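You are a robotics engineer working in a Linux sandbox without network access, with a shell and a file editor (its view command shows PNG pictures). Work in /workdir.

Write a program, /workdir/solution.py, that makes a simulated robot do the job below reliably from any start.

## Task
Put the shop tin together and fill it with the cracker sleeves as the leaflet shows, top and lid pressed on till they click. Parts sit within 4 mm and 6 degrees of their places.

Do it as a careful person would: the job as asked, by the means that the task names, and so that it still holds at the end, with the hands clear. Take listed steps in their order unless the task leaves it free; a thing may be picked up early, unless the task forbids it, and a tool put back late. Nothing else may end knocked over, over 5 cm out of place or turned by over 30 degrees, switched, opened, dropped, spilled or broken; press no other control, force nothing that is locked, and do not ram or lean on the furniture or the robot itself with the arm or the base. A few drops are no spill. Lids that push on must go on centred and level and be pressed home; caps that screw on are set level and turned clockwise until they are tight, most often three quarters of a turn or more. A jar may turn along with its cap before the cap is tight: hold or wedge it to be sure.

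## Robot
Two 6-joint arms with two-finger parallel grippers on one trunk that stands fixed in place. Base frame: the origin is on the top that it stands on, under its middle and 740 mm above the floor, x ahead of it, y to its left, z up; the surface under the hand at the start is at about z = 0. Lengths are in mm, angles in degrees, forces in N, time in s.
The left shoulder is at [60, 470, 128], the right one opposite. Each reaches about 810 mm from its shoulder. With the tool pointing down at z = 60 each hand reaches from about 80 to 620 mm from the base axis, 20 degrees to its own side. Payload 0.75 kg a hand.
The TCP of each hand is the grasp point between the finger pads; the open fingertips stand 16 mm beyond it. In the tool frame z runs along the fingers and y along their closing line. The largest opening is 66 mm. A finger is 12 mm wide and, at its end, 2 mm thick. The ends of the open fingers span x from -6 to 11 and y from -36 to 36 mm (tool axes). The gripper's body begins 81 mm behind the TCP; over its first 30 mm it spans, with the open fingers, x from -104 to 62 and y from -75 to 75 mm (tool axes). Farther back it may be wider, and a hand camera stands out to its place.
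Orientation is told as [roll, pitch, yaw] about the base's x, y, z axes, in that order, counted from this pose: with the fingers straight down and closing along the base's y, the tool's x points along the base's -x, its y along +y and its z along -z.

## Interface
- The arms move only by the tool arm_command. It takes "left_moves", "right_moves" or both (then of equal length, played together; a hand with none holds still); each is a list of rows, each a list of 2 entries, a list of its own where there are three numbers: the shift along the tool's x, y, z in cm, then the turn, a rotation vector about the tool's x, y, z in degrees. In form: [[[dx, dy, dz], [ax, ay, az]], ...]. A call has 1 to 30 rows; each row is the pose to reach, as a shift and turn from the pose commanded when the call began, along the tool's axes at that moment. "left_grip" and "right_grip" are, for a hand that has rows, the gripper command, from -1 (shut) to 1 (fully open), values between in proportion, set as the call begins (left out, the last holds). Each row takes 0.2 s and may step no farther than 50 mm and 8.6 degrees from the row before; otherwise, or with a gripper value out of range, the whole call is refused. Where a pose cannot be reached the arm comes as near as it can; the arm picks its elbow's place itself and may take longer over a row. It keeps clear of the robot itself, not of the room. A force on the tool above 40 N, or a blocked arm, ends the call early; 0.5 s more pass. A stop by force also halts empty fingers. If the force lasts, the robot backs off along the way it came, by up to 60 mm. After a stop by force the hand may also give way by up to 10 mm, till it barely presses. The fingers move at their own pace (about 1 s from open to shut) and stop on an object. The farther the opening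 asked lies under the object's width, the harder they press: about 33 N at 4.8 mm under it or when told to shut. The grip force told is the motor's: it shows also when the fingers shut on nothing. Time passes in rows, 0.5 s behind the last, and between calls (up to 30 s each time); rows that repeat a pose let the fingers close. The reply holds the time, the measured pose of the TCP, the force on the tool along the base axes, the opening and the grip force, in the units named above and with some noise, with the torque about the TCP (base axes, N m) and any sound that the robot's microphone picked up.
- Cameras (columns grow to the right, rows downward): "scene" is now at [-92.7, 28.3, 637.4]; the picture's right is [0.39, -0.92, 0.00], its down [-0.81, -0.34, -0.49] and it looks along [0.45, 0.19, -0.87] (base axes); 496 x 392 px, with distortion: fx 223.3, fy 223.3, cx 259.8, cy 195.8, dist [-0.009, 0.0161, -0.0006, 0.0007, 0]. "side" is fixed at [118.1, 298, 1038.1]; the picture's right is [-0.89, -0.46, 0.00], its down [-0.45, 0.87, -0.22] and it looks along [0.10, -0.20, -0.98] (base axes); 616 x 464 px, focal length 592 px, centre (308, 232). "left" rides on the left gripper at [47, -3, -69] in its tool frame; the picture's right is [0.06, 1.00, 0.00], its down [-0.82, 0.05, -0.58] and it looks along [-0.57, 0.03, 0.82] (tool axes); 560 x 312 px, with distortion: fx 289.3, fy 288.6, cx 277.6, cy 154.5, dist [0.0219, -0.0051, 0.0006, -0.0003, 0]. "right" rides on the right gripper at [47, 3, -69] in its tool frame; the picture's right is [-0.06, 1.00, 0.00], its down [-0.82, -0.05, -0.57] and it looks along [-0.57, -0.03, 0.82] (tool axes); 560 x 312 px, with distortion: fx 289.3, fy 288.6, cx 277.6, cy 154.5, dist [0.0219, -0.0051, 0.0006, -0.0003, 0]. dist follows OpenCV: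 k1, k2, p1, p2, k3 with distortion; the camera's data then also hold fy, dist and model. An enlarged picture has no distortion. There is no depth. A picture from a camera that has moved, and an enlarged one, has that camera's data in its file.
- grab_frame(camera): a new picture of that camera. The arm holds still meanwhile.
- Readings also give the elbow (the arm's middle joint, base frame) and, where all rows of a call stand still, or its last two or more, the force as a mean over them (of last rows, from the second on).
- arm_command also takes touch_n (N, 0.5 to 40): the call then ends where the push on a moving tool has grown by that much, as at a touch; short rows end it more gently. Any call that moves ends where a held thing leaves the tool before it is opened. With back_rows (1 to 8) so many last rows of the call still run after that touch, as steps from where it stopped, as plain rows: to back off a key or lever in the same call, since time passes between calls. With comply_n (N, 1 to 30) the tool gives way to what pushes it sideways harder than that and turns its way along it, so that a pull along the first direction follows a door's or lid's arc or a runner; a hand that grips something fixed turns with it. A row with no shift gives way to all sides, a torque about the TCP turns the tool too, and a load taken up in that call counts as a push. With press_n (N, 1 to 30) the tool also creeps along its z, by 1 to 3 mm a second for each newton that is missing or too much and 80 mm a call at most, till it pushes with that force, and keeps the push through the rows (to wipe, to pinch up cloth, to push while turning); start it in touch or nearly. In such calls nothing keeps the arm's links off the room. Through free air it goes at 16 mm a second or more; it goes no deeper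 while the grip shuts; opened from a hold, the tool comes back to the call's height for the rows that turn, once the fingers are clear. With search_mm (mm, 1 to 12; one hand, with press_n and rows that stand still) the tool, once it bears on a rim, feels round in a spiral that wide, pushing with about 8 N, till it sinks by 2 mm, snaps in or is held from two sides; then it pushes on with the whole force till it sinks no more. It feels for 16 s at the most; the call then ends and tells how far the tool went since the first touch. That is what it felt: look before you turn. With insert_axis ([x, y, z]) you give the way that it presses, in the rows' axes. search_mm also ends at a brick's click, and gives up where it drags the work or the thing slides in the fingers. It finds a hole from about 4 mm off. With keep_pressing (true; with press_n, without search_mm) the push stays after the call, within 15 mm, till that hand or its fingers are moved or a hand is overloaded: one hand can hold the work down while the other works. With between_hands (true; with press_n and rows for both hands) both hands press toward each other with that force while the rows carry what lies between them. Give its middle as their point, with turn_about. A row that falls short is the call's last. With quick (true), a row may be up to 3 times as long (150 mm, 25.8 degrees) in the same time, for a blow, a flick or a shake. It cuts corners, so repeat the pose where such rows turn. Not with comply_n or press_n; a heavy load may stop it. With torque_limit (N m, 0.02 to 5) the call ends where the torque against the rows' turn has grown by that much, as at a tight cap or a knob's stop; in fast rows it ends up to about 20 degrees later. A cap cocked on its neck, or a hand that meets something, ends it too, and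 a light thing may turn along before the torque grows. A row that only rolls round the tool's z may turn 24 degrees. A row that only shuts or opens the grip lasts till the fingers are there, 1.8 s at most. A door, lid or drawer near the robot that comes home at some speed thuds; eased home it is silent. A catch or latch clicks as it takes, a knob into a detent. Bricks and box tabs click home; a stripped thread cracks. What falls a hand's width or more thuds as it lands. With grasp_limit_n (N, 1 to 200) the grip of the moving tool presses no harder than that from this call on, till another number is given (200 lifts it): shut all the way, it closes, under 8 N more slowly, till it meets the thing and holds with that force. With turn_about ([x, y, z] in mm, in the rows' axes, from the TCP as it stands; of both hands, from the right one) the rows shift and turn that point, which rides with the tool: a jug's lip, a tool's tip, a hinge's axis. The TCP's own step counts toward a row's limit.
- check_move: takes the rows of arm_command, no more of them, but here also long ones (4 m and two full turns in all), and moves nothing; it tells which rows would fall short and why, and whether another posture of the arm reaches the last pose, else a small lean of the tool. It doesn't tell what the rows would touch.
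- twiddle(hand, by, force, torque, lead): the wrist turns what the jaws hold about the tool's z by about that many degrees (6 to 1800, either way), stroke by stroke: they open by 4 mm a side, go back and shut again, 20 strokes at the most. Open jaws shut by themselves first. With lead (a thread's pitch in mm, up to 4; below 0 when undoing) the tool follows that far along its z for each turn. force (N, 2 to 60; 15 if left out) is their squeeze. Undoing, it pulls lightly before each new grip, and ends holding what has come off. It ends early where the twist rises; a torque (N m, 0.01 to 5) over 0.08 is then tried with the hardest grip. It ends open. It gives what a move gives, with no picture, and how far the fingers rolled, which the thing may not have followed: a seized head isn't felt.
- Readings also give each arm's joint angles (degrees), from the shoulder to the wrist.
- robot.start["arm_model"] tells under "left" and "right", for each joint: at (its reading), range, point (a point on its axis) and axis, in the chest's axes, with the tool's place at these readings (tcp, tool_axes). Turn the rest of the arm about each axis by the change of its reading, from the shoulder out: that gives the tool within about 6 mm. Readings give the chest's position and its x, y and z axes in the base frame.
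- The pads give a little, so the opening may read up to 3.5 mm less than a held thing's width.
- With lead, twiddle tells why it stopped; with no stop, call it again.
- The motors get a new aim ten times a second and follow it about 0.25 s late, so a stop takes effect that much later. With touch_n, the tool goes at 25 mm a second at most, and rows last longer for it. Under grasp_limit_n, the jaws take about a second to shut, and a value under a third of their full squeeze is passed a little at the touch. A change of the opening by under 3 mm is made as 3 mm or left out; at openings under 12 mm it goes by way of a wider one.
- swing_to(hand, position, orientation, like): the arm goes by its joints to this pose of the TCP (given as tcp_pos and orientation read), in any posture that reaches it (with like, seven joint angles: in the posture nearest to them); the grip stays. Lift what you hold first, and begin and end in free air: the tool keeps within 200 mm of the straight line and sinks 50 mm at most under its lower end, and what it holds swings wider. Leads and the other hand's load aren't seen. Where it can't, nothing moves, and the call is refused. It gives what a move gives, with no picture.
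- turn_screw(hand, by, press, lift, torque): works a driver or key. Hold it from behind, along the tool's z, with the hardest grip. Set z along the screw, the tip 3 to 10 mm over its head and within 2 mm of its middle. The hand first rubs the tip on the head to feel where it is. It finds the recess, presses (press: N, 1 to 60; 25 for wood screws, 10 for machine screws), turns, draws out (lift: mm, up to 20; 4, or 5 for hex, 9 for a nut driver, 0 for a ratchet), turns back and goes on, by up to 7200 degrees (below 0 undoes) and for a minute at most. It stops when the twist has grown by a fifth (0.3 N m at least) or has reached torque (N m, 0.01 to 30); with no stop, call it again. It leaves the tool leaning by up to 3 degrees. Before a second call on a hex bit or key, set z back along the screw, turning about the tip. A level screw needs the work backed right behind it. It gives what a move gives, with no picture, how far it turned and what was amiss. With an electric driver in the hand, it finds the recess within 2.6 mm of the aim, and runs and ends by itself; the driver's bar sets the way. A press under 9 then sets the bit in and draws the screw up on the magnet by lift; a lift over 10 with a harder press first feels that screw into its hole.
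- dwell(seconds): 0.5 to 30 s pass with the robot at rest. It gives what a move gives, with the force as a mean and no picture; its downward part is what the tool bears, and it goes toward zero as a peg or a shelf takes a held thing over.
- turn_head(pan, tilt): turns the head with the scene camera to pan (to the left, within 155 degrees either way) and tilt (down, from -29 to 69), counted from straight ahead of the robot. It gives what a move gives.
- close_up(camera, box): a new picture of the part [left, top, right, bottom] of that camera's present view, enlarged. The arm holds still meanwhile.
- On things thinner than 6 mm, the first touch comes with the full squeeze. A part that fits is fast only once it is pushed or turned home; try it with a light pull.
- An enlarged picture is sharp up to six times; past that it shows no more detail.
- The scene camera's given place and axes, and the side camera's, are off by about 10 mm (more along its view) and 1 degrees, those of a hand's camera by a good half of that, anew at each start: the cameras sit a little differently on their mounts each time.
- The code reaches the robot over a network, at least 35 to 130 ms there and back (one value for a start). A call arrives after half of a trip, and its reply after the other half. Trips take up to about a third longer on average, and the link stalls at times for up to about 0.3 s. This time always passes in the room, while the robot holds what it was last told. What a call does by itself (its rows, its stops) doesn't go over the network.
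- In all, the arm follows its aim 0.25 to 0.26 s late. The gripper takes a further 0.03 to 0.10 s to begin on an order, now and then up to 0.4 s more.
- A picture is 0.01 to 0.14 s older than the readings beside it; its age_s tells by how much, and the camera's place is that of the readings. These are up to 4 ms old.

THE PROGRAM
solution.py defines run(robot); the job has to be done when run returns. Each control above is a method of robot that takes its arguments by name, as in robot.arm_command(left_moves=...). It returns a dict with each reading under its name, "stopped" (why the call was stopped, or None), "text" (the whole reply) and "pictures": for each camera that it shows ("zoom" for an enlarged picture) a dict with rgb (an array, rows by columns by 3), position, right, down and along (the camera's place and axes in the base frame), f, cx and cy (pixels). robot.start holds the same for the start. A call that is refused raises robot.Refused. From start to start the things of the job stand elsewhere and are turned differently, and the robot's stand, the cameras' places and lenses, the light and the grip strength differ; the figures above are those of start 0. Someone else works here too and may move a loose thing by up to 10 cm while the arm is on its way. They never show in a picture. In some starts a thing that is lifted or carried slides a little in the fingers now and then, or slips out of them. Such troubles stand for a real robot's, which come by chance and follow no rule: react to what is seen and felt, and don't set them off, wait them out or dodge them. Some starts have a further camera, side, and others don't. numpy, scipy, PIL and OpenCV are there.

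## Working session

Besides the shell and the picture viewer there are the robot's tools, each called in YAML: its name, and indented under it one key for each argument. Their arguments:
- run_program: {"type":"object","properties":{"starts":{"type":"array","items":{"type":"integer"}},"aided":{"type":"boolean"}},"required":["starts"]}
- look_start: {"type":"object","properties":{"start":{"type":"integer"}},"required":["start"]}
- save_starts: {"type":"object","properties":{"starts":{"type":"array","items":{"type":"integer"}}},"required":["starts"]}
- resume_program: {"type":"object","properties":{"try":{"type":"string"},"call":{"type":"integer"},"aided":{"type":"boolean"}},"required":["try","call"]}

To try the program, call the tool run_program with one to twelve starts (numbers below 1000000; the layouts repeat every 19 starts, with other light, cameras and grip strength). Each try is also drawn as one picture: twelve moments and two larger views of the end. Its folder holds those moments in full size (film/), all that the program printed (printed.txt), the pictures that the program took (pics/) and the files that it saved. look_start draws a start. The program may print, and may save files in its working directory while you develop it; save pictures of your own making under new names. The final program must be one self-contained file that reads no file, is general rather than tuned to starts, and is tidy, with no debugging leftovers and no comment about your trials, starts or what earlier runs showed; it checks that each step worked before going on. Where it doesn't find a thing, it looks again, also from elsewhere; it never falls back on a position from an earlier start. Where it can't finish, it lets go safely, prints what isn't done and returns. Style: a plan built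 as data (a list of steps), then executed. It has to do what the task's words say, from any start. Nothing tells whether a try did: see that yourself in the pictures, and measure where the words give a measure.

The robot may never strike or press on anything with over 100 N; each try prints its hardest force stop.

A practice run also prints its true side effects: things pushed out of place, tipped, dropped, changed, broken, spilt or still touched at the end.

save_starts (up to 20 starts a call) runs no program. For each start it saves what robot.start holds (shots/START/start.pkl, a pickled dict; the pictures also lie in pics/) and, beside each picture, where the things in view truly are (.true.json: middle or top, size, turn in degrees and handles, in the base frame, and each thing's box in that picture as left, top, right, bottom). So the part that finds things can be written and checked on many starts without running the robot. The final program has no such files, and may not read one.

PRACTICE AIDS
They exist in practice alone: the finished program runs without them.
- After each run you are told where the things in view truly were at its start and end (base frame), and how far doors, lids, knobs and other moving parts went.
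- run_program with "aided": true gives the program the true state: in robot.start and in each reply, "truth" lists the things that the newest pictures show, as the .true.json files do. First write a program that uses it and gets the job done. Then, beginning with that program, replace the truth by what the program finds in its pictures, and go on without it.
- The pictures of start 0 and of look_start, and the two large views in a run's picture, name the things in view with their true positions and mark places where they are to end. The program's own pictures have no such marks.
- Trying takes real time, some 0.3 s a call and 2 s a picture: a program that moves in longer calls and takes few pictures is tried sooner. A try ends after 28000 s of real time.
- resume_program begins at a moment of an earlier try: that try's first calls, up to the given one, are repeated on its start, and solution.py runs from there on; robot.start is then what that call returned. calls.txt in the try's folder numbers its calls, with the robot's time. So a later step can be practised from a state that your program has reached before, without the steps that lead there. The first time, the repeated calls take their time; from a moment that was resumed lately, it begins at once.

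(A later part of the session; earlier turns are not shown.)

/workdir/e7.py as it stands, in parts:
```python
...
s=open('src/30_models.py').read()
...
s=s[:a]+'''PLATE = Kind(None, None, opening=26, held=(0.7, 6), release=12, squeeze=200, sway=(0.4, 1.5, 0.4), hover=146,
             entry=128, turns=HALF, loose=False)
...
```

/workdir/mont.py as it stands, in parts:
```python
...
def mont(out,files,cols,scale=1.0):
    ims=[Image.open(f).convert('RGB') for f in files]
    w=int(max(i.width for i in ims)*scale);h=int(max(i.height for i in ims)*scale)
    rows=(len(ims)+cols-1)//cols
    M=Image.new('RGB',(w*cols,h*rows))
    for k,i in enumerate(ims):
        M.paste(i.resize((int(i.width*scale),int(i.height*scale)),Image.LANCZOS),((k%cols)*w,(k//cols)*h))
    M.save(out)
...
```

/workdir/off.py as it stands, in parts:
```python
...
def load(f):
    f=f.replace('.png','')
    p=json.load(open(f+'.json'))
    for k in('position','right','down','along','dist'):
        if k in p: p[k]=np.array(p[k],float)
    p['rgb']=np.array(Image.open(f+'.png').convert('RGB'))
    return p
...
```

run_program:
  starts: [5000,5001,5002,5003,5004,5005,5006,5007,5008,5009]

```text
start 5000: the program ran to its end; ended at 1284 s after 882 calls; force stops 0; side effects: none; picture: runs/026_start5000/film.png
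truly, at the start (base frame, mm): blue shop tin middle [215.0, 5.0, 58.0], turned 101.0 degrees; clear pane middle [148.0, 201.0, 74.0], turned -97.0 degrees; clear pane middle [193.0, 195.0, 74.0], turned -97.0 degrees; clear pane middle [237.0, 190.0, 74.0], turned -97.0 degrees; white divider middle [280.0, 184.0, 62.0], turned -97.0 degrees; brown divider middle [325.0, 179.0, 62.0], turned -97.0 degrees; green cracker sleeve middle [457.0, 115.0, 63.0], turned -1.0 degrees; green cracker sleeve middle [435.0, 1.0, 63.0], turned 128.0 degrees; pink cracker sleeve middle [460.0, -110.0, 63.0], turned -108.0 degrees; pink cracker sleeve middle [605.0, -233.0, 63.0], turned 8.0 degrees; blue tin top middle [253.0, -185.0, 26.0], turned -171.0 degrees; red tin lid middle [449.0, 313.0, 20.0], turned 158.0 degrees; slotted block middle [235.0, 190.0, 17.0], turned -97.0 degrees; small green cracker middle [356.0, -335.0, 14.0], turned -20.0 degrees; small green cracker middle [271.0, -335.0, 14.0], turned -90.0 degrees; small green cracker middle [441.0, -335.0, 14.0], turned 50.0 degrees
truly, at the end (base frame, mm): blue shop tin middle [215.0, 4.0, 58.0], turned 101.0 degrees; clear pane middle [277.0, 16.0, 66.0], turned -79.0 degrees; clear pane middle [202.0, 66.0, 66.0], turned 11.0 degrees; clear pane middle [228.0, -57.0, 66.0], turned -168.0 degrees; white divider middle [215.0, 6.0, 54.0], turned -79.0 degrees; brown divider middle [215.0, 6.0, 54.0], turned 12.0 degrees; green cracker sleeve middle [180.0, 27.0, 67.0], turned -20.0 degrees; green cracker sleeve middle [252.0, -20.0, 67.0], turned -132.0 degrees; pink cracker sleeve middle [191.0, -33.0, 67.0], turned -51.0 degrees; pink cracker sleeve middle [240.0, 40.0, 67.0], turned 48.0 degrees;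 blue tin top middle [215.0, 4.0, 131.0], turned -168.0 degrees; red tin lid middle [215.0, 4.0, 163.0], turned 108.0 degrees; bamboo post middle [228.0, -558.0, 69.0], turned -90.0 degrees; small yellow cracker middle [271.0, -421.0, 14.0], turned -60.0 degrees; small green cracker middle [271.0, -335.0, 14.0], turned -90.0 degrees; small yellow cracker middle [356.0, -421.0, 14.0], turned 10.0 degrees
While trying to put the lid on and press it till it clicks: the lid is not where it was.
The tin is put together, filled and closed.

start 5001: the program ran to its end; ended at 1248 s after 879 calls; force stops 0; side effects: none; picture: runs/026_start5001/film.png
truly, at the start (base frame, mm): blue shop tin middle [230.0, 38.0, 58.0], turned -86.0 degrees; clear pane middle [225.0, 188.0, 74.0], turned -71.0 degrees; clear pane middle [268.0, 203.0, 74.0], turned -71.0 degrees; clear pane middle [310.0, 218.0, 74.0], turned -71.0 degrees; white divider middle [351.0, 232.0, 62.0], turned -71.0 degrees; brown divider middle [393.0, 246.0, 62.0], turned -71.0 degrees; green cracker sleeve middle [559.0, -209.0, 63.0], turned -149.0 degrees; green cracker sleeve middle [447.0, 56.0, 63.0], turned -6.0 degrees; pink cracker sleeve middle [353.0, -25.0, 63.0], turned 69.0 degrees; pink cracker sleeve middle [441.0, -30.0, 63.0], turned 103.0 degrees; blue tin top middle [339.0, -156.0, 26.0], turned -91.0 degrees; red tin lid middle [288.0, 402.0, 20.0], turned 25.0 degrees; slotted block middle [308.0, 217.0, 17.0], turned -71.0 degrees; small green cracker middle [356.0, -335.0, 14.0], turned -20.0 degrees; small green cracker middle [271.0, -335.0, 14.0], turned -90.0 degrees; small green cracker middle [441.0, -335.0, 14.0], turned 50.0 degrees
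truly, at the end (base frame, mm): blue shop tin middle [230.0, 37.0, 58.0], turned -86.0 degrees; clear pane middle [167.0, 33.0, 66.0], turned -86.0 degrees; clear pane middle [235.0, -25.0, 66.0], turned 3.0 degrees; clear pane middle [226.0, 100.0, 66.0], turned 4.0 degrees; white divider middle [231.0, 36.0, 54.0], turned -86.0 degrees; brown divider middle [232.0, 36.0, 54.0], turned 4.0 degrees; green cracker sleeve middle [263.0, 8.0, 67.0], turned -102.0 degrees; green cracker sleeve middle [198.0, 66.0, 67.0], turned -5.0 degrees; pink cracker sleeve middle [201.0, 5.0, 67.0], turned 73.0 degrees; pink cracker sleeve middle [259.0, 70.0, 67.0], turned 120.0 degrees; blue tin top middle [230.0, 37.0, 131.0], turned -86.0 degrees; red tin lid middle [230.0, 37.0, 163.0], turned -17.0 degrees; bamboo post middle [228.0, -558.0, 69.0], turned -90.0 degrees; small yellow cracker middle [271.0, -421.0, 14.0], turned -60.0 degrees; small green cracker middle [271.0, -335.0, 14.0], turned -90.0 degrees; small yellow cracker middle [356.0, -421.0, 14.0], turned 10.0 degrees
The tin is put together, filled and closed.

start 5002: the program ran to its end; ended at 1168 s after 792 calls; force stops 0; side effects: none; picture: runs/026_start5002/film.png
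truly, at the start (base frame, mm): blue shop tin middle [220.0, -40.0, 58.0], turned -91.0 degrees; clear pane middle [114.0, 117.0, 74.0], turned -93.0 degrees; clear pane middle [159.0, 115.0, 74.0], turned -93.0 degrees; clear pane middle [204.0, 113.0, 74.0], turned -93.0 degrees; white divider middle [247.0, 111.0, 62.0], turned -93.0 degrees; brown divider middle [292.0, 109.0, 62.0], turned -93.0 degrees; green cracker sleeve middle [402.0, -41.0, 63.0], turned -68.0 degrees; green cracker sleeve middle [382.0, -121.0, 63.0], turned 11.0 degrees; pink cracker sleeve middle [353.0, -262.0, 63.0], turned 12.0 degrees; pink cracker sleeve middle [552.0, -297.0, 63.0], turned -33.0 degrees; blue tin top middle [160.0, -237.0, 26.0], turned 21.0 degrees; red tin lid middle [86.0, 286.0, 20.0], turned 115.0 degrees; slotted block middle [202.0, 113.0, 17.0], turned -93.0 degrees; tin leaflet middle [582.0, 98.0, 133.0], turned -87.0 degrees; small green cracker middle [306.0, -385.0, 14.0], turned -20.0 degrees; small green cracker middle [221.0, -385.0, 14.0], turned -90.0 degrees
truly, at the end (base frame, mm): blue shop tin middle [220.0, -40.0, 58.0], turned -91.0 degrees; clear pane middle [157.0, -39.0, 66.0], turned -91.0 degrees; clear pane middle [218.0, -102.0, 66.0], turned 179.0 degrees; clear pane middle [221.0, 23.0, 66.0], turned -1.0 degrees; white divider middle [219.0, -40.0, 54.0], turned -91.0 degrees; brown divider middle [220.0, -40.0, 54.0], turned -1.0 degrees; green cracker sleeve middle [189.0, -8.0, 67.0], turned -69.0 degrees; green cracker sleeve middle [250.0, -72.0, 67.0], turned 25.0 degrees; pink cracker sleeve middle [252.0, -10.0, 67.0], turned 42.0 degrees; pink cracker sleeve middle [190.0, -70.0, 67.0], turned -3.0 degrees; blue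 tin top middle [220.0, -40.0, 131.0], turned -1.0 degrees; red tin lid middle [220.0, -40.0, 163.0], turned 115.0 degrees; small yellow cracker middle [221.0, -471.0, 14.0], turned -60.0 degrees; small green cracker middle [221.0, -385.0, 14.0], turned -90.0 degrees; small yellow cracker middle [306.0, -471.0, 14.0], turned 10.0 degrees; bamboo post middle [178.0, -608.0, 69.0], turned -90.0 degrees
The tin is put together, filled and closed.

start 5003: the program ran to its end; ended at 1223 s after 814 calls; force stops 0; side effects: none; picture: runs/026_start5003/film.png
truly, at the start (base frame, mm): blue shop tin middle [285.0, -51.0, 58.0], turned -88.0 degrees; clear pane middle [207.0, 148.0, 74.0], turned -97.0 degrees; clear pane middle [252.0, 143.0, 74.0], turned -97.0 degrees; clear pane middle [297.0, 137.0, 74.0], turned -97.0 degrees; white divider middle [339.0, 131.0, 62.0], turned -97.0 degrees; brown divider middle [384.0, 125.0, 62.0], turned -97.0 degrees; green cracker sleeve middle [429.0, -177.0, 63.0], turned -100.0 degrees; green cracker sleeve middle [466.0, -299.0, 63.0], turned 107.0 degrees; pink cracker sleeve middle [383.0, -267.0, 63.0], turned -118.0 degrees; pink cracker sleeve middle [447.0, 15.0, 63.0], turned -21.0 degrees; blue tin top middle [202.0, -241.0, 26.0], turned -101.0 degrees; red tin lid middle [310.0, 310.0, 20.0], turned -21.0 degrees; slotted block middle [294.0, 137.0, 17.0], turned -97.0 degrees; small green cracker middle [306.0, -385.0, 14.0], turned -20.0 degrees; small green cracker middle [221.0, -385.0, 14.0], turned -90.0 degrees; small green cracker middle [391.0, -385.0, 14.0], turned 50.0 degrees
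truly, at the end (base frame, mm): blue shop tin middle [285.0, -50.0, 58.0], turned -88.0 degrees; clear pane middle [222.0, -52.0, 66.0], turned -88.0 degrees; clear pane middle [287.0, -113.0, 66.0], turned -178.0 degrees; clear pane middle [283.0, 13.0, 66.0], turned 2.0 degrees; white divider middle [285.0, -50.0, 54.0], turned -88.0 degrees; brown divider middle [284.0, -50.0, 54.0], turned -178.0 degrees; green cracker sleeve middle [317.0, -80.0, 67.0], turned -67.0 degrees; green cracker sleeve middle [252.0, -19.0, 67.0], turned 143.0 degrees; pink cracker sleeve middle [315.0, -19.0, 67.0], turned -84.0 degrees; pink cracker sleeve middle [255.0, -83.0, 67.0], turned -18.0 degrees; blue tin top middle [285.0, -50.0, 131.0], turned -88.0 degrees; red tin lid middle [285.0, -50.0, 163.0], turned -82.0 degrees; small yellow cracker middle [221.0, -471.0, 14.0], turned -60.0 degrees; small green cracker middle [221.0, -385.0, 14.0], turned -90.0 degrees; small yellow cracker middle [306.0, -471.0, 14.0], turned 10.0 degrees; bamboo post middle [178.0, -608.0, 69.0], turned -90.0 degrees
The tin is put together, filled and closed.

start 5004: the program ran to its end; ended at 1231 s after 856 calls; force stops 0; side effects: none; picture: runs/026_start5004/film.png
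truly, at the start (base frame, mm): blue shop tin middle [276.0, 23.0, 58.0], turned 161.0 degrees; clear pane middle [259.0, 252.0, 74.0], turned -102.0 degrees; clear pane middle [303.0, 243.0, 74.0], turned -102.0 degrees; clear pane middle [347.0, 233.0, 74.0], turned -102.0 degrees; white divider middle [389.0, 225.0, 62.0], turned -102.0 degrees; brown divider middle [433.0, 215.0, 62.0], turned -102.0 degrees; green cracker sleeve middle [425.0, -204.0, 63.0], turned -19.0 degrees; green cracker sleeve middle [465.0, -95.0, 63.0], turned -93.0 degrees; pink cracker sleeve middle [551.0, -334.0, 63.0], turned 149.0 degrees; pink cracker sleeve middle [453.0, 73.0, 63.0], turned 166.0 degrees; blue tin top middle [223.0, -173.0, 26.0], turned -163.0 degrees; red tin lid middle [146.0, 220.0, 20.0], turned 169.0 degrees; slotted block middle [345.0, 234.0, 17.0], turned -102.0 degrees; small green cracker middle [356.0, -335.0, 14.0], turned -20.0 degrees; small green cracker middle [271.0, -335.0, 14.0], turned -90.0 degrees; small green cracker middle [441.0, -335.0, 14.0], turned 50.0 degrees
truly, at the end (base frame, mm): blue shop tin middle [276.0, 22.0, 58.0], turned 161.0 degrees; clear pane middle [298.0, 81.0, 66.0], turned -19.0 degrees; clear pane middle [217.0, 42.0, 66.0], turned -109.0 degrees; clear pane middle [336.0, 2.0, 66.0], turned 72.0 degrees; white divider middle [277.0, 21.0, 54.0], turned -19.0 degrees; brown divider middle [276.0, 21.0, 54.0], turned -109.0 degrees; green cracker sleeve middle [238.0, 4.0, 67.0], turned 82.0 degrees; green cracker sleeve middle [316.0, 42.0, 67.0], turned -82.0 degrees; pink cracker sleeve middle [296.0, -17.0, 67.0], turned 144.0 degrees; pink cracker sleeve middle [258.0, 61.0, 67.0], turned 148.0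 degrees; blue tin top middle [276.0, 22.0, 131.0], turned 161.0 degrees; red tin lid middle [276.0, 22.0, 163.0], turned 179.0 degrees; bamboo post middle [228.0, -558.0, 69.0], turned -90.0 degrees; small yellow cracker middle [271.0, -421.0, 14.0], turned -60.0 degrees; small green cracker middle [271.0, -335.0, 14.0], turned -90.0 degrees; small yellow cracker middle [356.0, -421.0, 14.0], turned 10.0 degrees
While trying to put a pink sleeve in at the back left: the right arm was stopped: stopped in row 6 (right hand): the held thing left the tool; the commanded pose is now the measured one.
The tin is put together, filled and closed.

start 5005: the program ran to its end; ended at 1248 s after 849 calls; force stops 0; side effects: none; picture: runs/026_start5005/film.png
truly, at the start (base frame, mm): blue shop tin middle [336.0, 4.0, 58.0], turned -98.0 degrees; clear pane middle [267.0, 169.0, 74.0], turned -92.0 degrees; clear pane middle [312.0, 167.0, 74.0], turned -92.0 degrees; clear pane middle [357.0, 165.0, 74.0], turned -92.0 degrees; white divider middle [400.0, 163.0, 62.0], turned -92.0 degrees; brown divider middle [445.0, 161.0, 62.0], turned -92.0 degrees; green cracker sleeve middle [150.0, 7.0, 63.0], turned -52.0 degrees; green cracker sleeve middle [389.0, -228.0, 63.0], turned -137.0 degrees; pink cracker sleeve middle [453.0, -147.0, 63.0], turned 175.0 degrees; pink cracker sleeve middle [587.0, -203.0, 63.0], turned 147.0 degrees; blue tin top middle [248.0, -185.0, 26.0], turned -77.0 degrees; red tin lid middle [391.0, 324.0, 20.0], turned 129.0 degrees; slotted block middle [355.0, 165.0, 17.0], turned -92.0 degrees; small green cracker middle [356.0, -335.0, 14.0], turned -20.0 degrees; small green cracker middle [271.0, -335.0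, 14.0], turned -90.0 degrees; small green cracker middle [441.0, -335.0, 14.0], turned 50.0 degrees
truly, at the end (base frame, mm): blue shop tin middle [337.0, 5.0, 58.0], turned -98.0 degrees; clear pane middle [274.0, 15.0, 66.0], turned -98.0 degrees; clear pane middle [329.0, -57.0, 66.0], turned 171.0 degrees; clear pane middle [346.0, 67.0, 66.0], turned -8.0 degrees; white divider middle [337.0, 5.0, 54.0], turned -98.0 degrees; brown divider middle [338.0, 6.0, 54.0], turned -8.0 degrees; green cracker sleeve middle [363.0, -29.0, 67.0], turned -76.0 degrees; green cracker sleeve middle [310.0, 42.0, 67.0], turned -117.0 degrees; pink cracker sleeve middle [302.0, -19.0, 67.0], turned -178.0 degrees; pink cracker sleeve middle [372.0, 31.0, 67.0], turned -176.0 degrees; blue tin top middle [337.0, 5.0, 131.0], turned -98.0 degrees; red tin lid middle [337.0, 5.0, 163.0], turned 91.0 degrees; bamboo post middle [228.0, -558.0, 69.0], turned -90.0 degrees; small yellow cracker middle [271.0, -421.0, 14.0], turned -60.0 degrees; small green cracker middle [271.0, -335.0, 14.0], turned -90.0 degrees; small yellow cracker middle [356.0, -421.0, 14.0], turned 10.0 degrees
The tin is put together, filled and closed.

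start 5006: the program ran to its end; ended at 1381 s after 972 calls; force stops 0; side effects: none; picture: runs/026_start5006/film.png
truly, at the start (base frame, mm): blue shop tin middle [262.0, 21.0, 58.0], turned -84.0 degrees; clear pane middle [209.0, 216.0, 74.0], turned -102.0 degrees; clear pane middle [253.0, 207.0, 74.0], turned -102.0 degrees; clear pane middle [297.0, 198.0, 74.0], turned -102.0 degrees; white divider middle [339.0, 189.0, 62.0], turned -102.0 degrees; brown divider middle [383.0, 180.0, 62.0], turned -102.0 degrees; green cracker sleeve middle [365.0, -182.0, 63.0], turned -71.0 degrees; green cracker sleeve middle [601.0, -198.0, 63.0], turned 175.0 degrees; pink cracker sleeve middle [451.0, -220.0, 63.0], turned -175.0 degrees; pink cracker sleeve middle [437.0, -99.0, 63.0], turned -8.0 degrees; blue tin top middle [126.0, -173.0, 26.0], turned -23.0 degrees; red tin lid middle [299.0, 405.0, 20.0], turned 35.0 degrees; slotted block middle [295.0, 198.0, 17.0], turned -102.0 degrees; small green cracker middle [271.0, -335.0, 14.0], turned -90.0 degrees; small green cracker middle [356.0, -335.0, 14.0], turned -20.0 degrees; small green cracker middle [441.0, -335.0, 14.0], turned 50.0 degrees
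truly, at the end (base frame, mm): blue shop tin middle [262.0, 20.0, 58.0], turned -83.0 degrees; clear pane middle [199.0, 12.0, 66.0], turned -83.0 degrees; clear pane middle [270.0, -42.0, 66.0], turned -173.0 degrees; clear pane middle [253.0, 82.0, 66.0], turned 7.0 degrees; white divider middle [262.0, 19.0, 54.0], turned -83.0 degrees; brown divider middle [261.0, 20.0, 54.0], turned 7.0 degrees; green cracker sleeve middle [297.0, -6.0, 67.0], turned -49.0 degrees; green cracker sleeve middle [228.0, 47.0, 67.0], turned -148.0 degrees; pink cracker sleeve middle [289.0, 54.0, 67.0], turned -136.0 degrees; pink cracker sleeve middle [237.0, -15.0, 67.0], turned -1.0 degrees; blue tin top middle [262.0, 20.0, 131.0], turned 7.0 degrees; red tin lid middle [262.0, 20.0, 163.0], turned -17.0 degrees; bamboo post middle [228.0, -558.0, 69.0], turned -90.0 degrees; small yellow cracker middle [271.0, -421.0, 14.0], turned -60.0 degrees; small green cracker middle [271.0, -335.0, 14.0], turned -90.0 degrees; small yellow cracker middle [356.0, -421.0, 14.0], turned 10.0 degrees
While trying to put a pink sleeve in at the back left: the pink sleeve stands 4.0 mm aside.
The tin is put together, filled and closed.

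start 5007: the program ran to its end; ended at 1256 s after 838 calls; force stops 0; side effects: none; picture: runs/026_start5007/film.png
truly, at the start (base frame, mm): blue shop tin middle [285.0, -4.0, 58.0], turned -82.0 degrees; clear pane middle [194.0, 203.0, 74.0], turned -101.0 degrees; clear pane middle [238.0, 194.0, 74.0], turned -101.0 degrees; clear pane middle [282.0, 186.0, 74.0], turned -101.0 degrees; white divider middle [324.0, 178.0, 62.0], turned -101.0 degrees; brown divider middle [368.0, 169.0, 62.0], turned -101.0 degrees; green cracker sleeve middle [375.0, -178.0, 63.0], turned -153.0 degrees; green cracker sleeve middle [428.0, 47.0, 63.0], turned -60.0 degrees; pink cracker sleeve middle [450.0, -55.0, 63.0], turned 132.0 degrees; pink cracker sleeve middle [536.0, -297.0, 63.0], turned 154.0 degrees; blue tin top middle [211.0, -206.0, 26.0], turned -88.0 degrees; red tin lid middle [397.0, 380.0, 20.0], turned -121.0 degrees; slotted block middle [280.0, 186.0, 17.0], turned -101.0 degrees; small green cracker middle [271.0, -335.0, 14.0], turned -90.0 degrees; small green cracker middle [356.0, -335.0, 14.0], turned -20.0 degrees; tin leaflet middle [632.0, 91.0, 133.0], turned -91.0 degrees
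truly, at the end (base frame, mm): blue shop tin middle [286.0, -4.0, 58.0], turned -81.0 degrees; clear pane middle [223.0, -12.0, 66.0], turned -81.0 degrees; clear pane middle [295.0, -66.0, 66.0], turned -171.0 degrees; clear pane middle [277.0, 58.0, 66.0], turned 9.0 degrees; white divider middle [285.0, -3.0, 54.0], turned -81.0 degrees; brown divider middle [285.0, -3.0, 54.0], turned -171.0 degrees; green cracker sleeve middle [321.0, -29.0, 67.0], turned -129.0 degrees; green cracker sleeve middle [251.0, 21.0, 67.0], turned -50.0 degrees; pink cracker sleeve middle [312.0, 32.0, 67.0], turned 154.0 degrees; pink cracker sleeve middle [259.0, -38.0, 67.0], turned -167.0 degrees; blue tin top middle [286.0, -4.0, 131.0], turned -82.0 degrees; red tin lid middle [286.0, -4.0, 163.0], turned -172.0 degrees; bamboo post middle [228.0, -558.0, 69.0], turned -90.0 degrees; small yellow cracker middle [271.0, -421.0, 14.0], turned -60.0 degrees; small green cracker middle [271.0, -335.0, 14.0], turned -90.0 degrees; small yellow cracker middle [356.0, -421.0, 14.0], turned 10.0 degrees
The tin is put together, filled and closed.

start 5008: the program ran to its end; ended at 1316 s after 852 calls; force stops 0; side effects: none; picture: runs/026_start5008/film.png
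truly, at the start (base frame, mm): blue shop tin middle [177.0, 21.0, 58.0], turned 5.0 degrees; clear pane middle [226.0, 196.0, 74.0], turned -97.0 degrees; clear pane middle [271.0, 191.0, 74.0], turned -97.0 degrees; clear pane middle [316.0, 186.0, 74.0], turned -97.0 degrees; white divider middle [358.0, 181.0, 62.0], turned -97.0 degrees; brown divider middle [403.0, 176.0, 62.0], turned -97.0 degrees; green cracker sleeve middle [399.0, -2.0, 63.0], turned 66.0 degrees; green cracker sleeve middle [482.0, 100.0, 63.0], turned 153.0 degrees; pink cracker sleeve middle [443.0, -202.0, 63.0], turned -73.0 degrees; pink cracker sleeve middle [561.0, -224.0, 63.0], turned 72.0 degrees; blue tin top middle [273.0, -181.0, 26.0], turned 150.0 degrees; red tin lid middle [249.0, 328.0, 20.0], turned 166.0 degrees; slotted block middle [314.0, 186.0, 17.0], turned -97.0 degrees; small green cracker middle [356.0, -335.0, 14.0], turned -20.0 degrees; small green cracker middle [271.0, -335.0, 14.0], turned -90.0 degrees; small green cracker middle [441.0, -335.0, 14.0], turned 50.0 degrees
truly, at the end (base frame, mm): blue shop tin middle [177.0, 22.0, 58.0], turned 5.0 degrees; clear pane middle [182.0, -40.0, 66.0], turned -175.0 degrees; clear pane middle [240.0, 28.0, 66.0], turned -85.0 degrees; clear pane middle [115.0, 16.0, 66.0], turned -85.0 degrees; white divider middle [177.0, 23.0, 54.0], turned 5.0 degrees; brown divider middle [177.0, 23.0, 54.0], turned -85.0 degrees; green cracker sleeve middle [150.0, -12.0, 67.0], turned 67.0 degrees; green cracker sleeve middle [205.0, 56.0, 67.0], turned 158.0 degrees; pink cracker sleeve middle [144.0, 49.0, 67.0], turned -83.0 degrees; pink cracker sleeve middle [212.0, -6.0, 67.0], turned -164.0 degrees; blue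 tin top middle [177.0, 22.0, 131.0], turned -175.0 degrees; red tin lid middle [177.0, 22.0, 163.0], turned 126.0 degrees; bamboo post middle [228.0, -558.0, 69.0], turned -90.0 degrees; small yellow cracker middle [271.0, -421.0, 14.0], turned -60.0 degrees; small green cracker middle [271.0, -335.0, 14.0], turned -90.0 degrees; small yellow cracker middle [356.0, -421.0, 14.0], turned 10.0 degrees
The tin is put together, filled and closed.

start 5009: the program ran to its end; ended at 1169 s after 810 calls; force stops 0; side effects: none; picture: runs/026_start5009/film.png
truly, at the start (base frame, mm): blue shop tin middle [235.0, 21.0, 58.0], turned 87.0 degrees; clear pane middle [243.0, 185.0, 74.0], turned -90.0 degrees; clear pane middle [288.0, 185.0, 74.0], turned -90.0 degrees; clear pane middle [333.0, 185.0, 74.0], turned -90.0 degrees; white divider middle [376.0, 185.0, 62.0], turned -90.0 degrees; brown divider middle [421.0, 185.0, 62.0], turned -90.0 degrees; green cracker sleeve middle [411.0, -43.0, 63.0], turned -114.0 degrees; green cracker sleeve middle [409.0, 59.0, 63.0], turned 18.0 degrees; pink cracker sleeve middle [412.0, -169.0, 63.0], turned -175.0 degrees; pink cracker sleeve middle [602.0, -212.0, 63.0], turned -107.0 degrees; blue tin top middle [268.0, -181.0, 26.0], turned -175.0 degrees; red tin lid middle [125.0, 247.0, 20.0], turned 94.0 degrees; slotted block middle [331.0, 185.0, 17.0], turned -90.0 degrees; small green cracker middle [356.0, -335.0, 14.0], turned -20.0 degrees; small green cracker middle [271.0, -335.0, 14.0], turned -90.0 degrees; small green cracker middle [441.0, -335.0, 14.0], turned 50.0 degrees
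truly, at the end (base frame, mm): blue shop tin middle [236.0, 21.0, 58.0], turned 87.0 degrees; clear pane middle [298.0, 18.0, 66.0], turned -93.0 degrees; clear pane middle [240.0, 83.0, 66.0], turned -3.0 degrees; clear pane middle [233.0, -42.0, 66.0], turned -3.0 degrees; white divider middle [236.0, 20.0, 54.0], turned -93.0 degrees; brown divider middle [236.0, 20.0, 54.0], turned -3.0 degrees; green cracker sleeve middle [264.0, -12.0, 67.0], turned -28.0 degrees; green cracker sleeve middle [207.0, 53.0, 67.0], turned 0.0 degrees; pink cracker sleeve middle [202.0, -9.0, 67.0], turned -89.0 degrees; pink cracker sleeve middle [267.0, 50.0, 67.0], turned -81.0 degrees; blue tin top middle [236.0, 21.0, 131.0], turned 177.0 degrees; red tin lid middle [236.0, 21.0, 163.0], turned 91.0 degrees; bamboo post middle [228.0, -558.0, 69.0], turned -90.0 degrees; small yellow cracker middle [271.0, -421.0, 14.0], turned -60.0 degrees; small green cracker middle [271.0, -335.0, 14.0], turned -90.0 degrees; small yellow cracker middle [356.0, -421.0, 14.0], turned 10.0 degrees
The tin is put together, filled and closed.
```

```bash
cd /workdir && cp solution.py final_026.py && ls runs/026_start5000 | head; head -c 600 runs/026_start5000/printed.txt; echo; tail -5 runs/026_start5000/calls.txt | cut -c1-300
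cat > chk26.py <<'E'
import numpy as np
D={
5000:[(215,4,101),(277,16,-79),(202,66,11),(228,-57,-168),(215,6,-79),(215,6,12),(180,27),(252,-20),(191,-33),(240,40),(215,4,-168),(215,4)],
5001:[(230,37,-86),(167,33,-86),(235,-25,3),(226,100,4),(231,36,-86),(232,36,4),(263,8),(198,66),(201,5),(259,70),(230,37,-86),(230,37)],
5002:[(220,-40,-91),(157,-39,-91),(218,-102,179),(221,23,-1),(219,-40,-91),(220,-40,-1),(189,-8),(250,-72),(252,-10),(190,-70),(220,-40,-1),(220,-40)],
5003:[(285,-50,-88),(222,-52,-88),(287,-113,-178),(283,13,2),(285,-50,-88),(284,-50,-178),(317,-80),(252,-19),(315,-19),(255,-83),(285,-50,-88),(285,-50)],
5004:[(276,22,161),(298,81,-19),(217,42,-109),(336,2,72),(277,21,-19),(276,21,-109),(238,4),(316,42),(296,-17),(258,61),(276,22,161),(276,22)],
5005:[(337,5,-98),(274,15,-98),(329,-57,171),(346,67,-8),(337,5,-98),(338,6,-8),(363,-29),(310,42),(302,-19),(372,31),(337,5,-98),(337,5)],
5006:[(262,20,-83),(199,12,-83),(270,-42,-173),(253,82,7),(262,19,-83),(261,20,7),(297,-6),(228,47),(289,54),(237,-15),(262,20,7),(262,20)],
5007:[(286,-4,-81),(223,-12,-81),(295,-66,-171),(277,58,9),(285,-3,-81),(285,-3,-171),(321,-29),(251,21),(312,32),(259,-38),(286,-4,-82),(286,-4)],
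5008:[(177,22,5),(182,-40,-175),(240,28,-85),(115,16,-85),(177,23,5),(177,23,-85),(150,-12),(205,56),(144,49),(212,-6),(177,22,-175),(177,22)],
5009:[(236,21,87),(298,18,-93),(240,83,-3),(233,-42,-3),(236,20,-93),(236,20,-3),(264,-12),(207,53),(202,-9),(267,50),(236,21,177),(236,21)],
}
names="pane pane pane white brown green green pink pink top lid".split()
seats={"pane":[(0,-63,0),(63,0,90),(-63,0,90)],"white":[(0,0,0)],"brown":[(0,0,90)],"green":[(31,31,0),(-31,-31,0)],"pink":[(-31,31,0),(31,-31,0)],"top":[(0,0,0)],"lid":[(0,0,0)]}
for s,(tin,*parts) in D.items():
    a=np.radians(tin[2]); R=np.array([[np.cos(a),np.sin(a)],[-np.sin(a),np.cos(a)]])
    out=[];ang=[];used=set()
    for n,p in zip(names,parts):
        l=R@(np.array(p[:2])-tin[:2])
        st=min(seats[n],key=lambda q:np.hypot(*(l-q[:2]))); used.add((n,st))
        out.append(np.hypot(*(l-st[:2])))
        if len(p)==3:
            per=90 if n=="top" else 180
            ang.append(abs((p[2]-tin[2]-st[2]+per/2)%per-per/2))
    print(s,len(used),"seats",np.round(out,1),"max mm %.1f"%max(out),"max deg",max(ang))
E
python chk26.py; for s in 0 1 2 3 4 5 6 7 8 9; do grep -c -i "snap\|click" runs/026_start500$s/calls.txt; done | xargs
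```

```text
calls.txt
film
film.png
pics
printed.txt
solution.py
While trying to put the lid on and press it till it clicks: the lid is not where it was.
The tin is put together, filled and closed.

878 1275.9 s arm_command
879 1278.1 s arm_command
880 1282.8 s arm_command
881 1283.9 s arm_command
882 1284.0 s close_up
5000 11 seats [0.2 1.  1.3 2.  2.  2.  0.8 0.8 0.6 0.  0. ] max mm 2.0 max deg 1.0
5001 11 seats [0.4 1.  0.4 1.4 2.2 0.3 1.1 1.1 0.3 0.  0. ] max mm 2.2 max deg 1.0
5002 11 seats [0.1 1.3 0.1 1.  0.  0.7 0.6 0.6 1.6 0.  0. ] max mm 1.6 max deg 0.0
5003 11 seats [0.2 0.2 0.2 0.  1.  0.1 1.4 1.1 0.9 0.  0. ] max mm 1.4 max deg 0.0
5004 11 seats [1.6 0.8 0.7 1.4 1.  1.9 1.  0.9 1.3 0.  0. ] max mm 1.9 max deg 1.0
5005 11 seats [1.4 0.9 0.5 0.  1.4 1.1 2.1 2.4 0.4 0.  0. ] max mm 2.4 max deg 1.0
5006 11 seats [0.6 0.6 1.4 1.  1.  1.1 0.5 0.5 2.  0.  0. ] max mm 2.0 max deg 0.0
5007 11 seats [2.  0.9 0.9 1.4 1.4 0.9 0.9 0.6 1.9 0.  0. ] max mm 2.0 max deg 1.0
5008 11 seats [0.9 0.6 0.9 1.  1.  1.3 0.5 1.3 1.4 0.  0. ] max mm 1.4 max deg 0.0
5009 11 seats [1.  1.2 0.3 1.  1.  1.4 0.7 1.6 1.6 0.  0. ] max mm 1.6 max deg 0.0
0 0 0 0 0 0 0 0 0 0
```

View /workdir/runs/026_start5004/film.png

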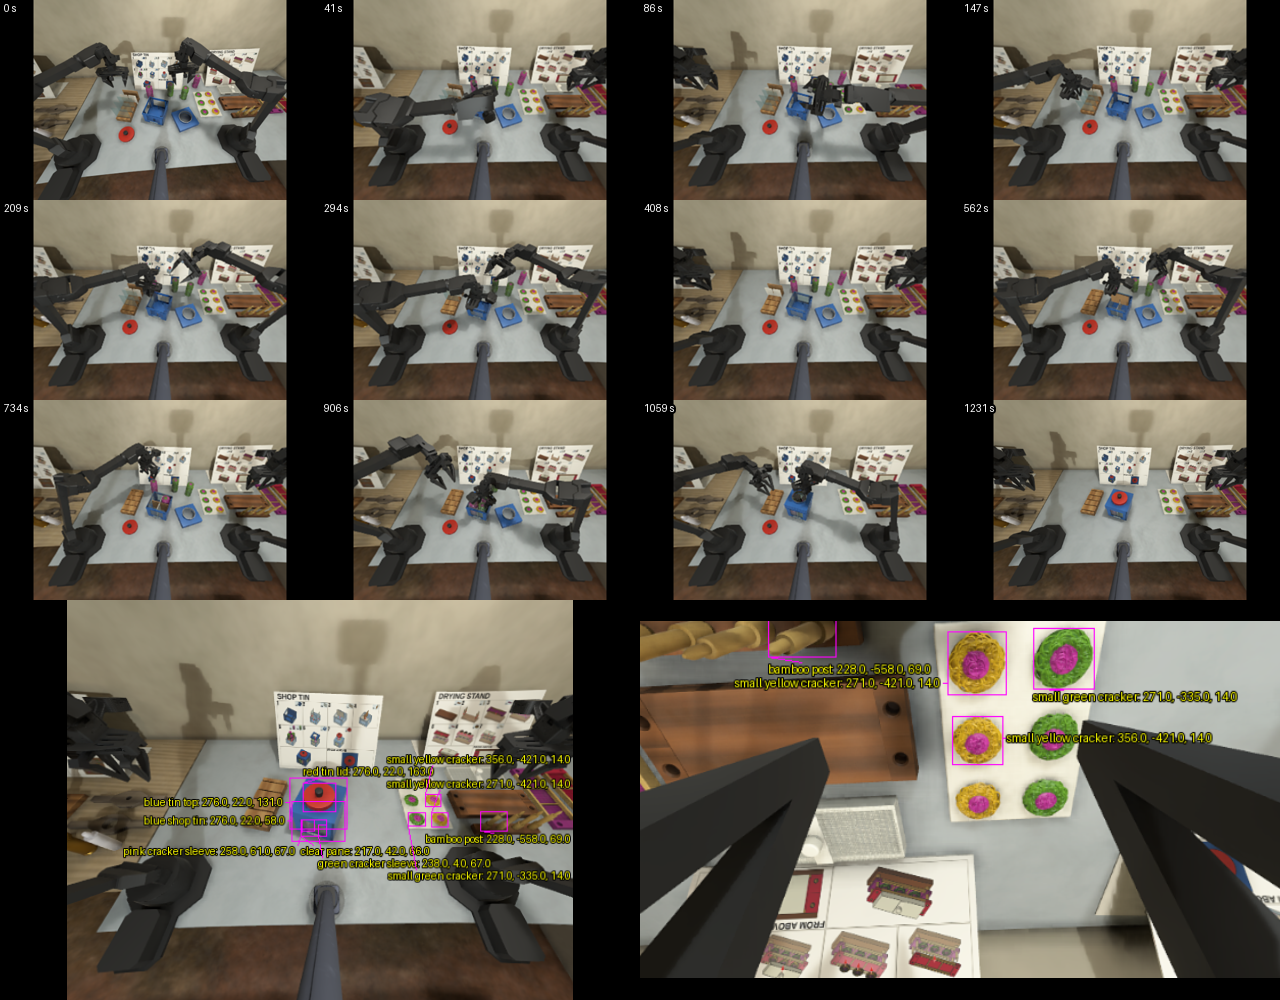

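View /workdir/runs/026_start5000/film.png

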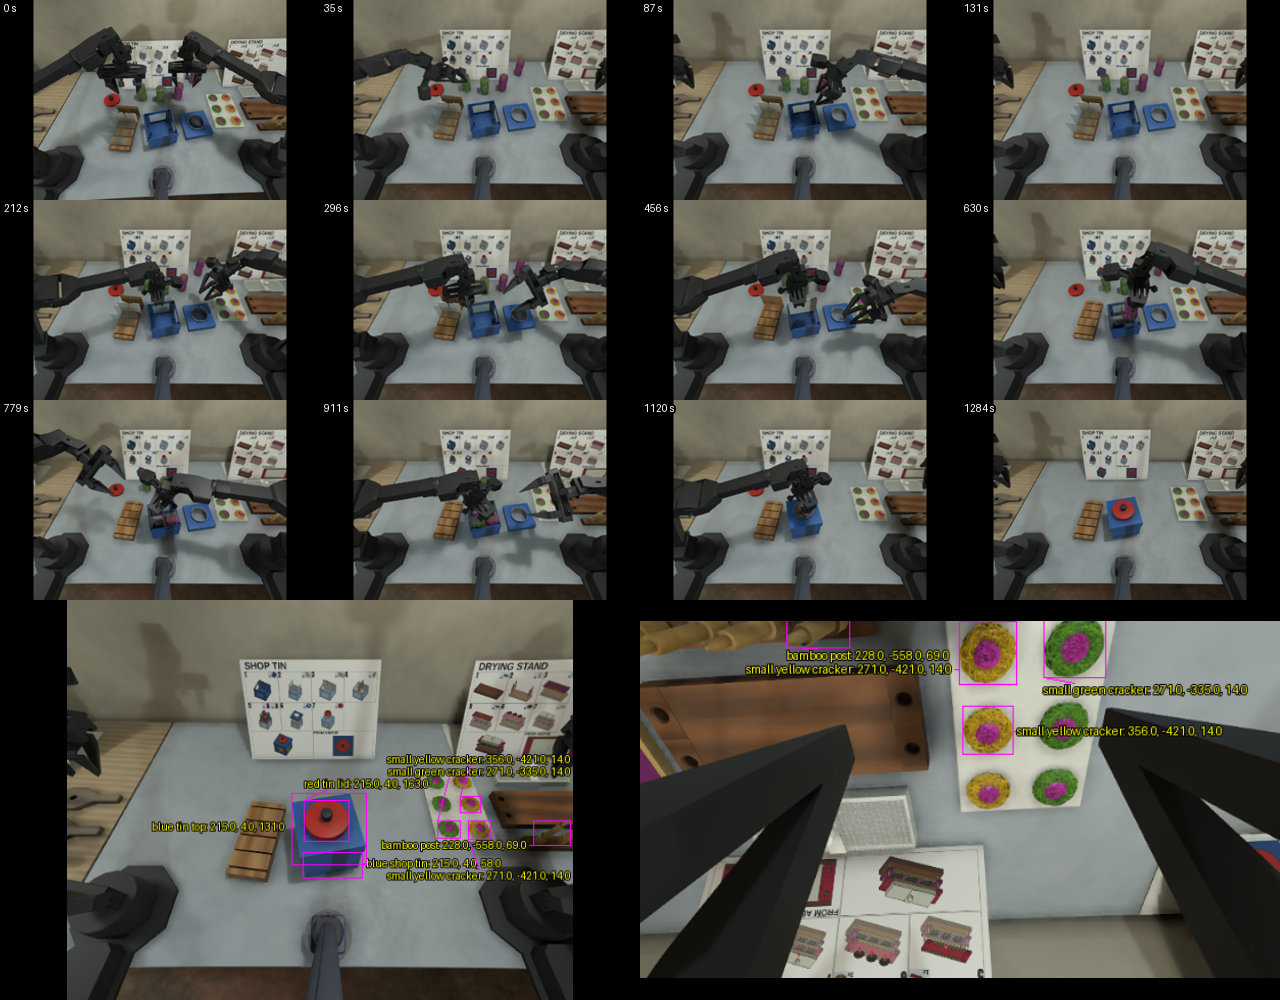

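```bash
cd /workdir && ls v | head -60 | xargs; ls runs/026_start5004/pics | wc -l; ls runs/026_start5004/pics | head -12 | xargs; cat mont.py | head -20; cmp solution.py runs/026_start5004/solution.py && echo same; grep -n "open(\|truth\|pickle\|np.load\|imwrite" solution.py
```

```text
005_start0.png 005_start1.png 005_start7.png a.png b.png c.png g2.png lid.png lid.txt scene0.png scene12.png scene18.png scene6.png top.png top.txt
578
000_left.json 000_left.png 000_right.json 000_right.png 000_scene.json 000_scene.png 000_side.json 000_side.png 008_zoom.json 008_zoom.png 009_zoom.json 009_zoom.png
import sys
from PIL import Image
def mont(out,files,cols,scale=1.0):
    ims=[Image.open(f).convert('RGB') for f in files]
    w=int(max(i.width for i in ims)*scale);h=int(max(i.height for i in ims)*scale)
    rows=(len(ims)+cols-1)//cols
    M=Image.new('RGB',(w*cols,h*rows))
    for k,i in enumerate(ims):
        M.paste(i.resize((int(i.width*scale),int(i.height*scale)),Image.LANCZOS),((k%cols)*w,(k//cols)*h))
    M.save(out)
if __name__=='__main__':
    mont(sys.argv[1],sys.argv[4:],int(sys.argv[2]),float(sys.argv[3]))
same
```

```bash
cd /workdir && cat > ovw.py <<'E'
import glob, json, sys, numpy as np
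from mont import mont
def overviews(run):
    out=[]
    for f in sorted(glob.glob(f"runs/{run}/pics/*_zoom.json"), key=lambda s:int(s.split('/')[-1].split('_')[0])):
        d=json.load(open(f)); out.append((int(f.split('/')[-1].split('_')[0]), d, f[:-5]+'.png'))
    sc=[o for o in out if o[1]['position'][2]>600 and o[1]['position'][0]<0]
    f0=sc[1][1]['f']
    return [o for o in sc if abs(o[1]['f']/f0-1)<0.12]
t=lambda run:{int(l.split()[0]):l.split()[1] for l in open(f"runs/{run}/calls.txt") if l.split()[0].isdigit()}
for run in ("026_start5000","026_start5004","026_start5006"):
    o=overviews(run); T=t(run); print(run,[(n,T.get(n)) for n,_,_ in o])
E
python ovw.py
```

```text
026_start5000 [(10, '13.9'), (17, '23.0'), (79, '158.0'), (99, '186.5'), (164, '275.1'), (241, '378.6'), (306, '466.0'), (372, '555.0'), (443, '652.0'), (518, '755.9'), (595, '865.5'), (691, '1002.8'), (763, '1111.5'), (845, '1222.1'), (861, '1249.9')]
026_start5004 [(9, '11.9'), (16, '20.5'), (72, '135.9'), (92, '163.2'), (162, '261.1'), (232, '360.9'), (307, '458.0'), (381, '558.5'), (450, '653.0'), (475, '685.0'), (548, '784.0'), (621, '889.2'), (697, '998.1'), (764, '1096.7'), (839, '1201.4')]
026_start5006 [(10, '12.9'), (16, '21.3'), (83, '158.2'), (115, '197.8'), (185, '291.8'), (265, '393.5'), (332, '486.0'), (405, '587.9'), (481, '692.1'), (568, '807.9'), (641, '912.2'), (718, '1022.4'), (796, '1131.2'), (882, '1253.4'), (960, '1360.3')]
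```

```bash
cd /workdir && python - <<'E'
from mont import mont
p=lambda r,n:f"runs/026_start{r}/pics/{n:03d}_zoom.png"
mont("v/a.png",[p(5000,763),p(5000,845),p(5000,861),p(5004,450),p(5004,475),p(5004,548),p(5006,481),p(5006,568),p(5006,641)],3,0.85)
E
ls runs/026_start5000/pics | grep png | awk -F_ '$1>=760' | xargs; sed -n '450,478p' runs/026_start5004/calls.txt | xargs
```

```text
760_zoom.png 761_zoom.png 763_zoom.png 767_zoom.png 768_zoom.png 772_zoom.png 773_zoom.png 785_zoom.png 786_zoom.png 787_zoom.png 788_zoom.png 792_zoom.png 793_zoom.png 794_zoom.png 795_zoom.png 806_zoom.png 807_zoom.png 808_zoom.png 809_zoom.png 818_zoom.png 819_zoom.png 825_zoom.png 826_zoom.png 844_zoom.png 845_zoom.png 846_zoom.png 847_zoom.png 851_zoom.png 852_zoom.png 861_zoom.png 862_zoom.png 863_zoom.png 864_zoom.png 865_zoom.png 869_zoom.png 871_zoom.png 875_zoom.png 876_zoom.png 887_zoom.png 888_zoom.png 889_zoom.png 890_zoom.png 896_zoom.png 897_zoom.png 898_zoom.png 899_zoom.png 904_zoom.png 905_zoom.png 906_zoom.png 907_zoom.png 916_zoom.png 917_zoom.png 924_zoom.png 925_zoom.png 943_zoom.png
450 653.0 s arm_command 451 655.8 s arm_command 452 660.1 s arm_command 453 662.1 s arm_command 454 666.1 s arm_command 455 667.2 s dwell 456 667.3 s close_up 457 667.4 s close_up 458 668.0 s close_up 459 668.1 s close_up 460 668.2 s close_up 461 670.8 s arm_command 462 672.1 s arm_command 463 673.5 s arm_command 464 674.6 s dwell 465 674.6 s close_up 466 674.7 s close_up 467 675.2 s close_up 468 675.2 s close_up 469 675.3 s close_up 470 677.6 s arm_command 471 679.2 s arm_command 472 680.8 s arm_command 473 682.3 s arm_command 474 683.9 s arm_command 475 685.0 s dwell 476 685.0 s close_up 477 685.1 s close_up 478 685.6 s close_up
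```

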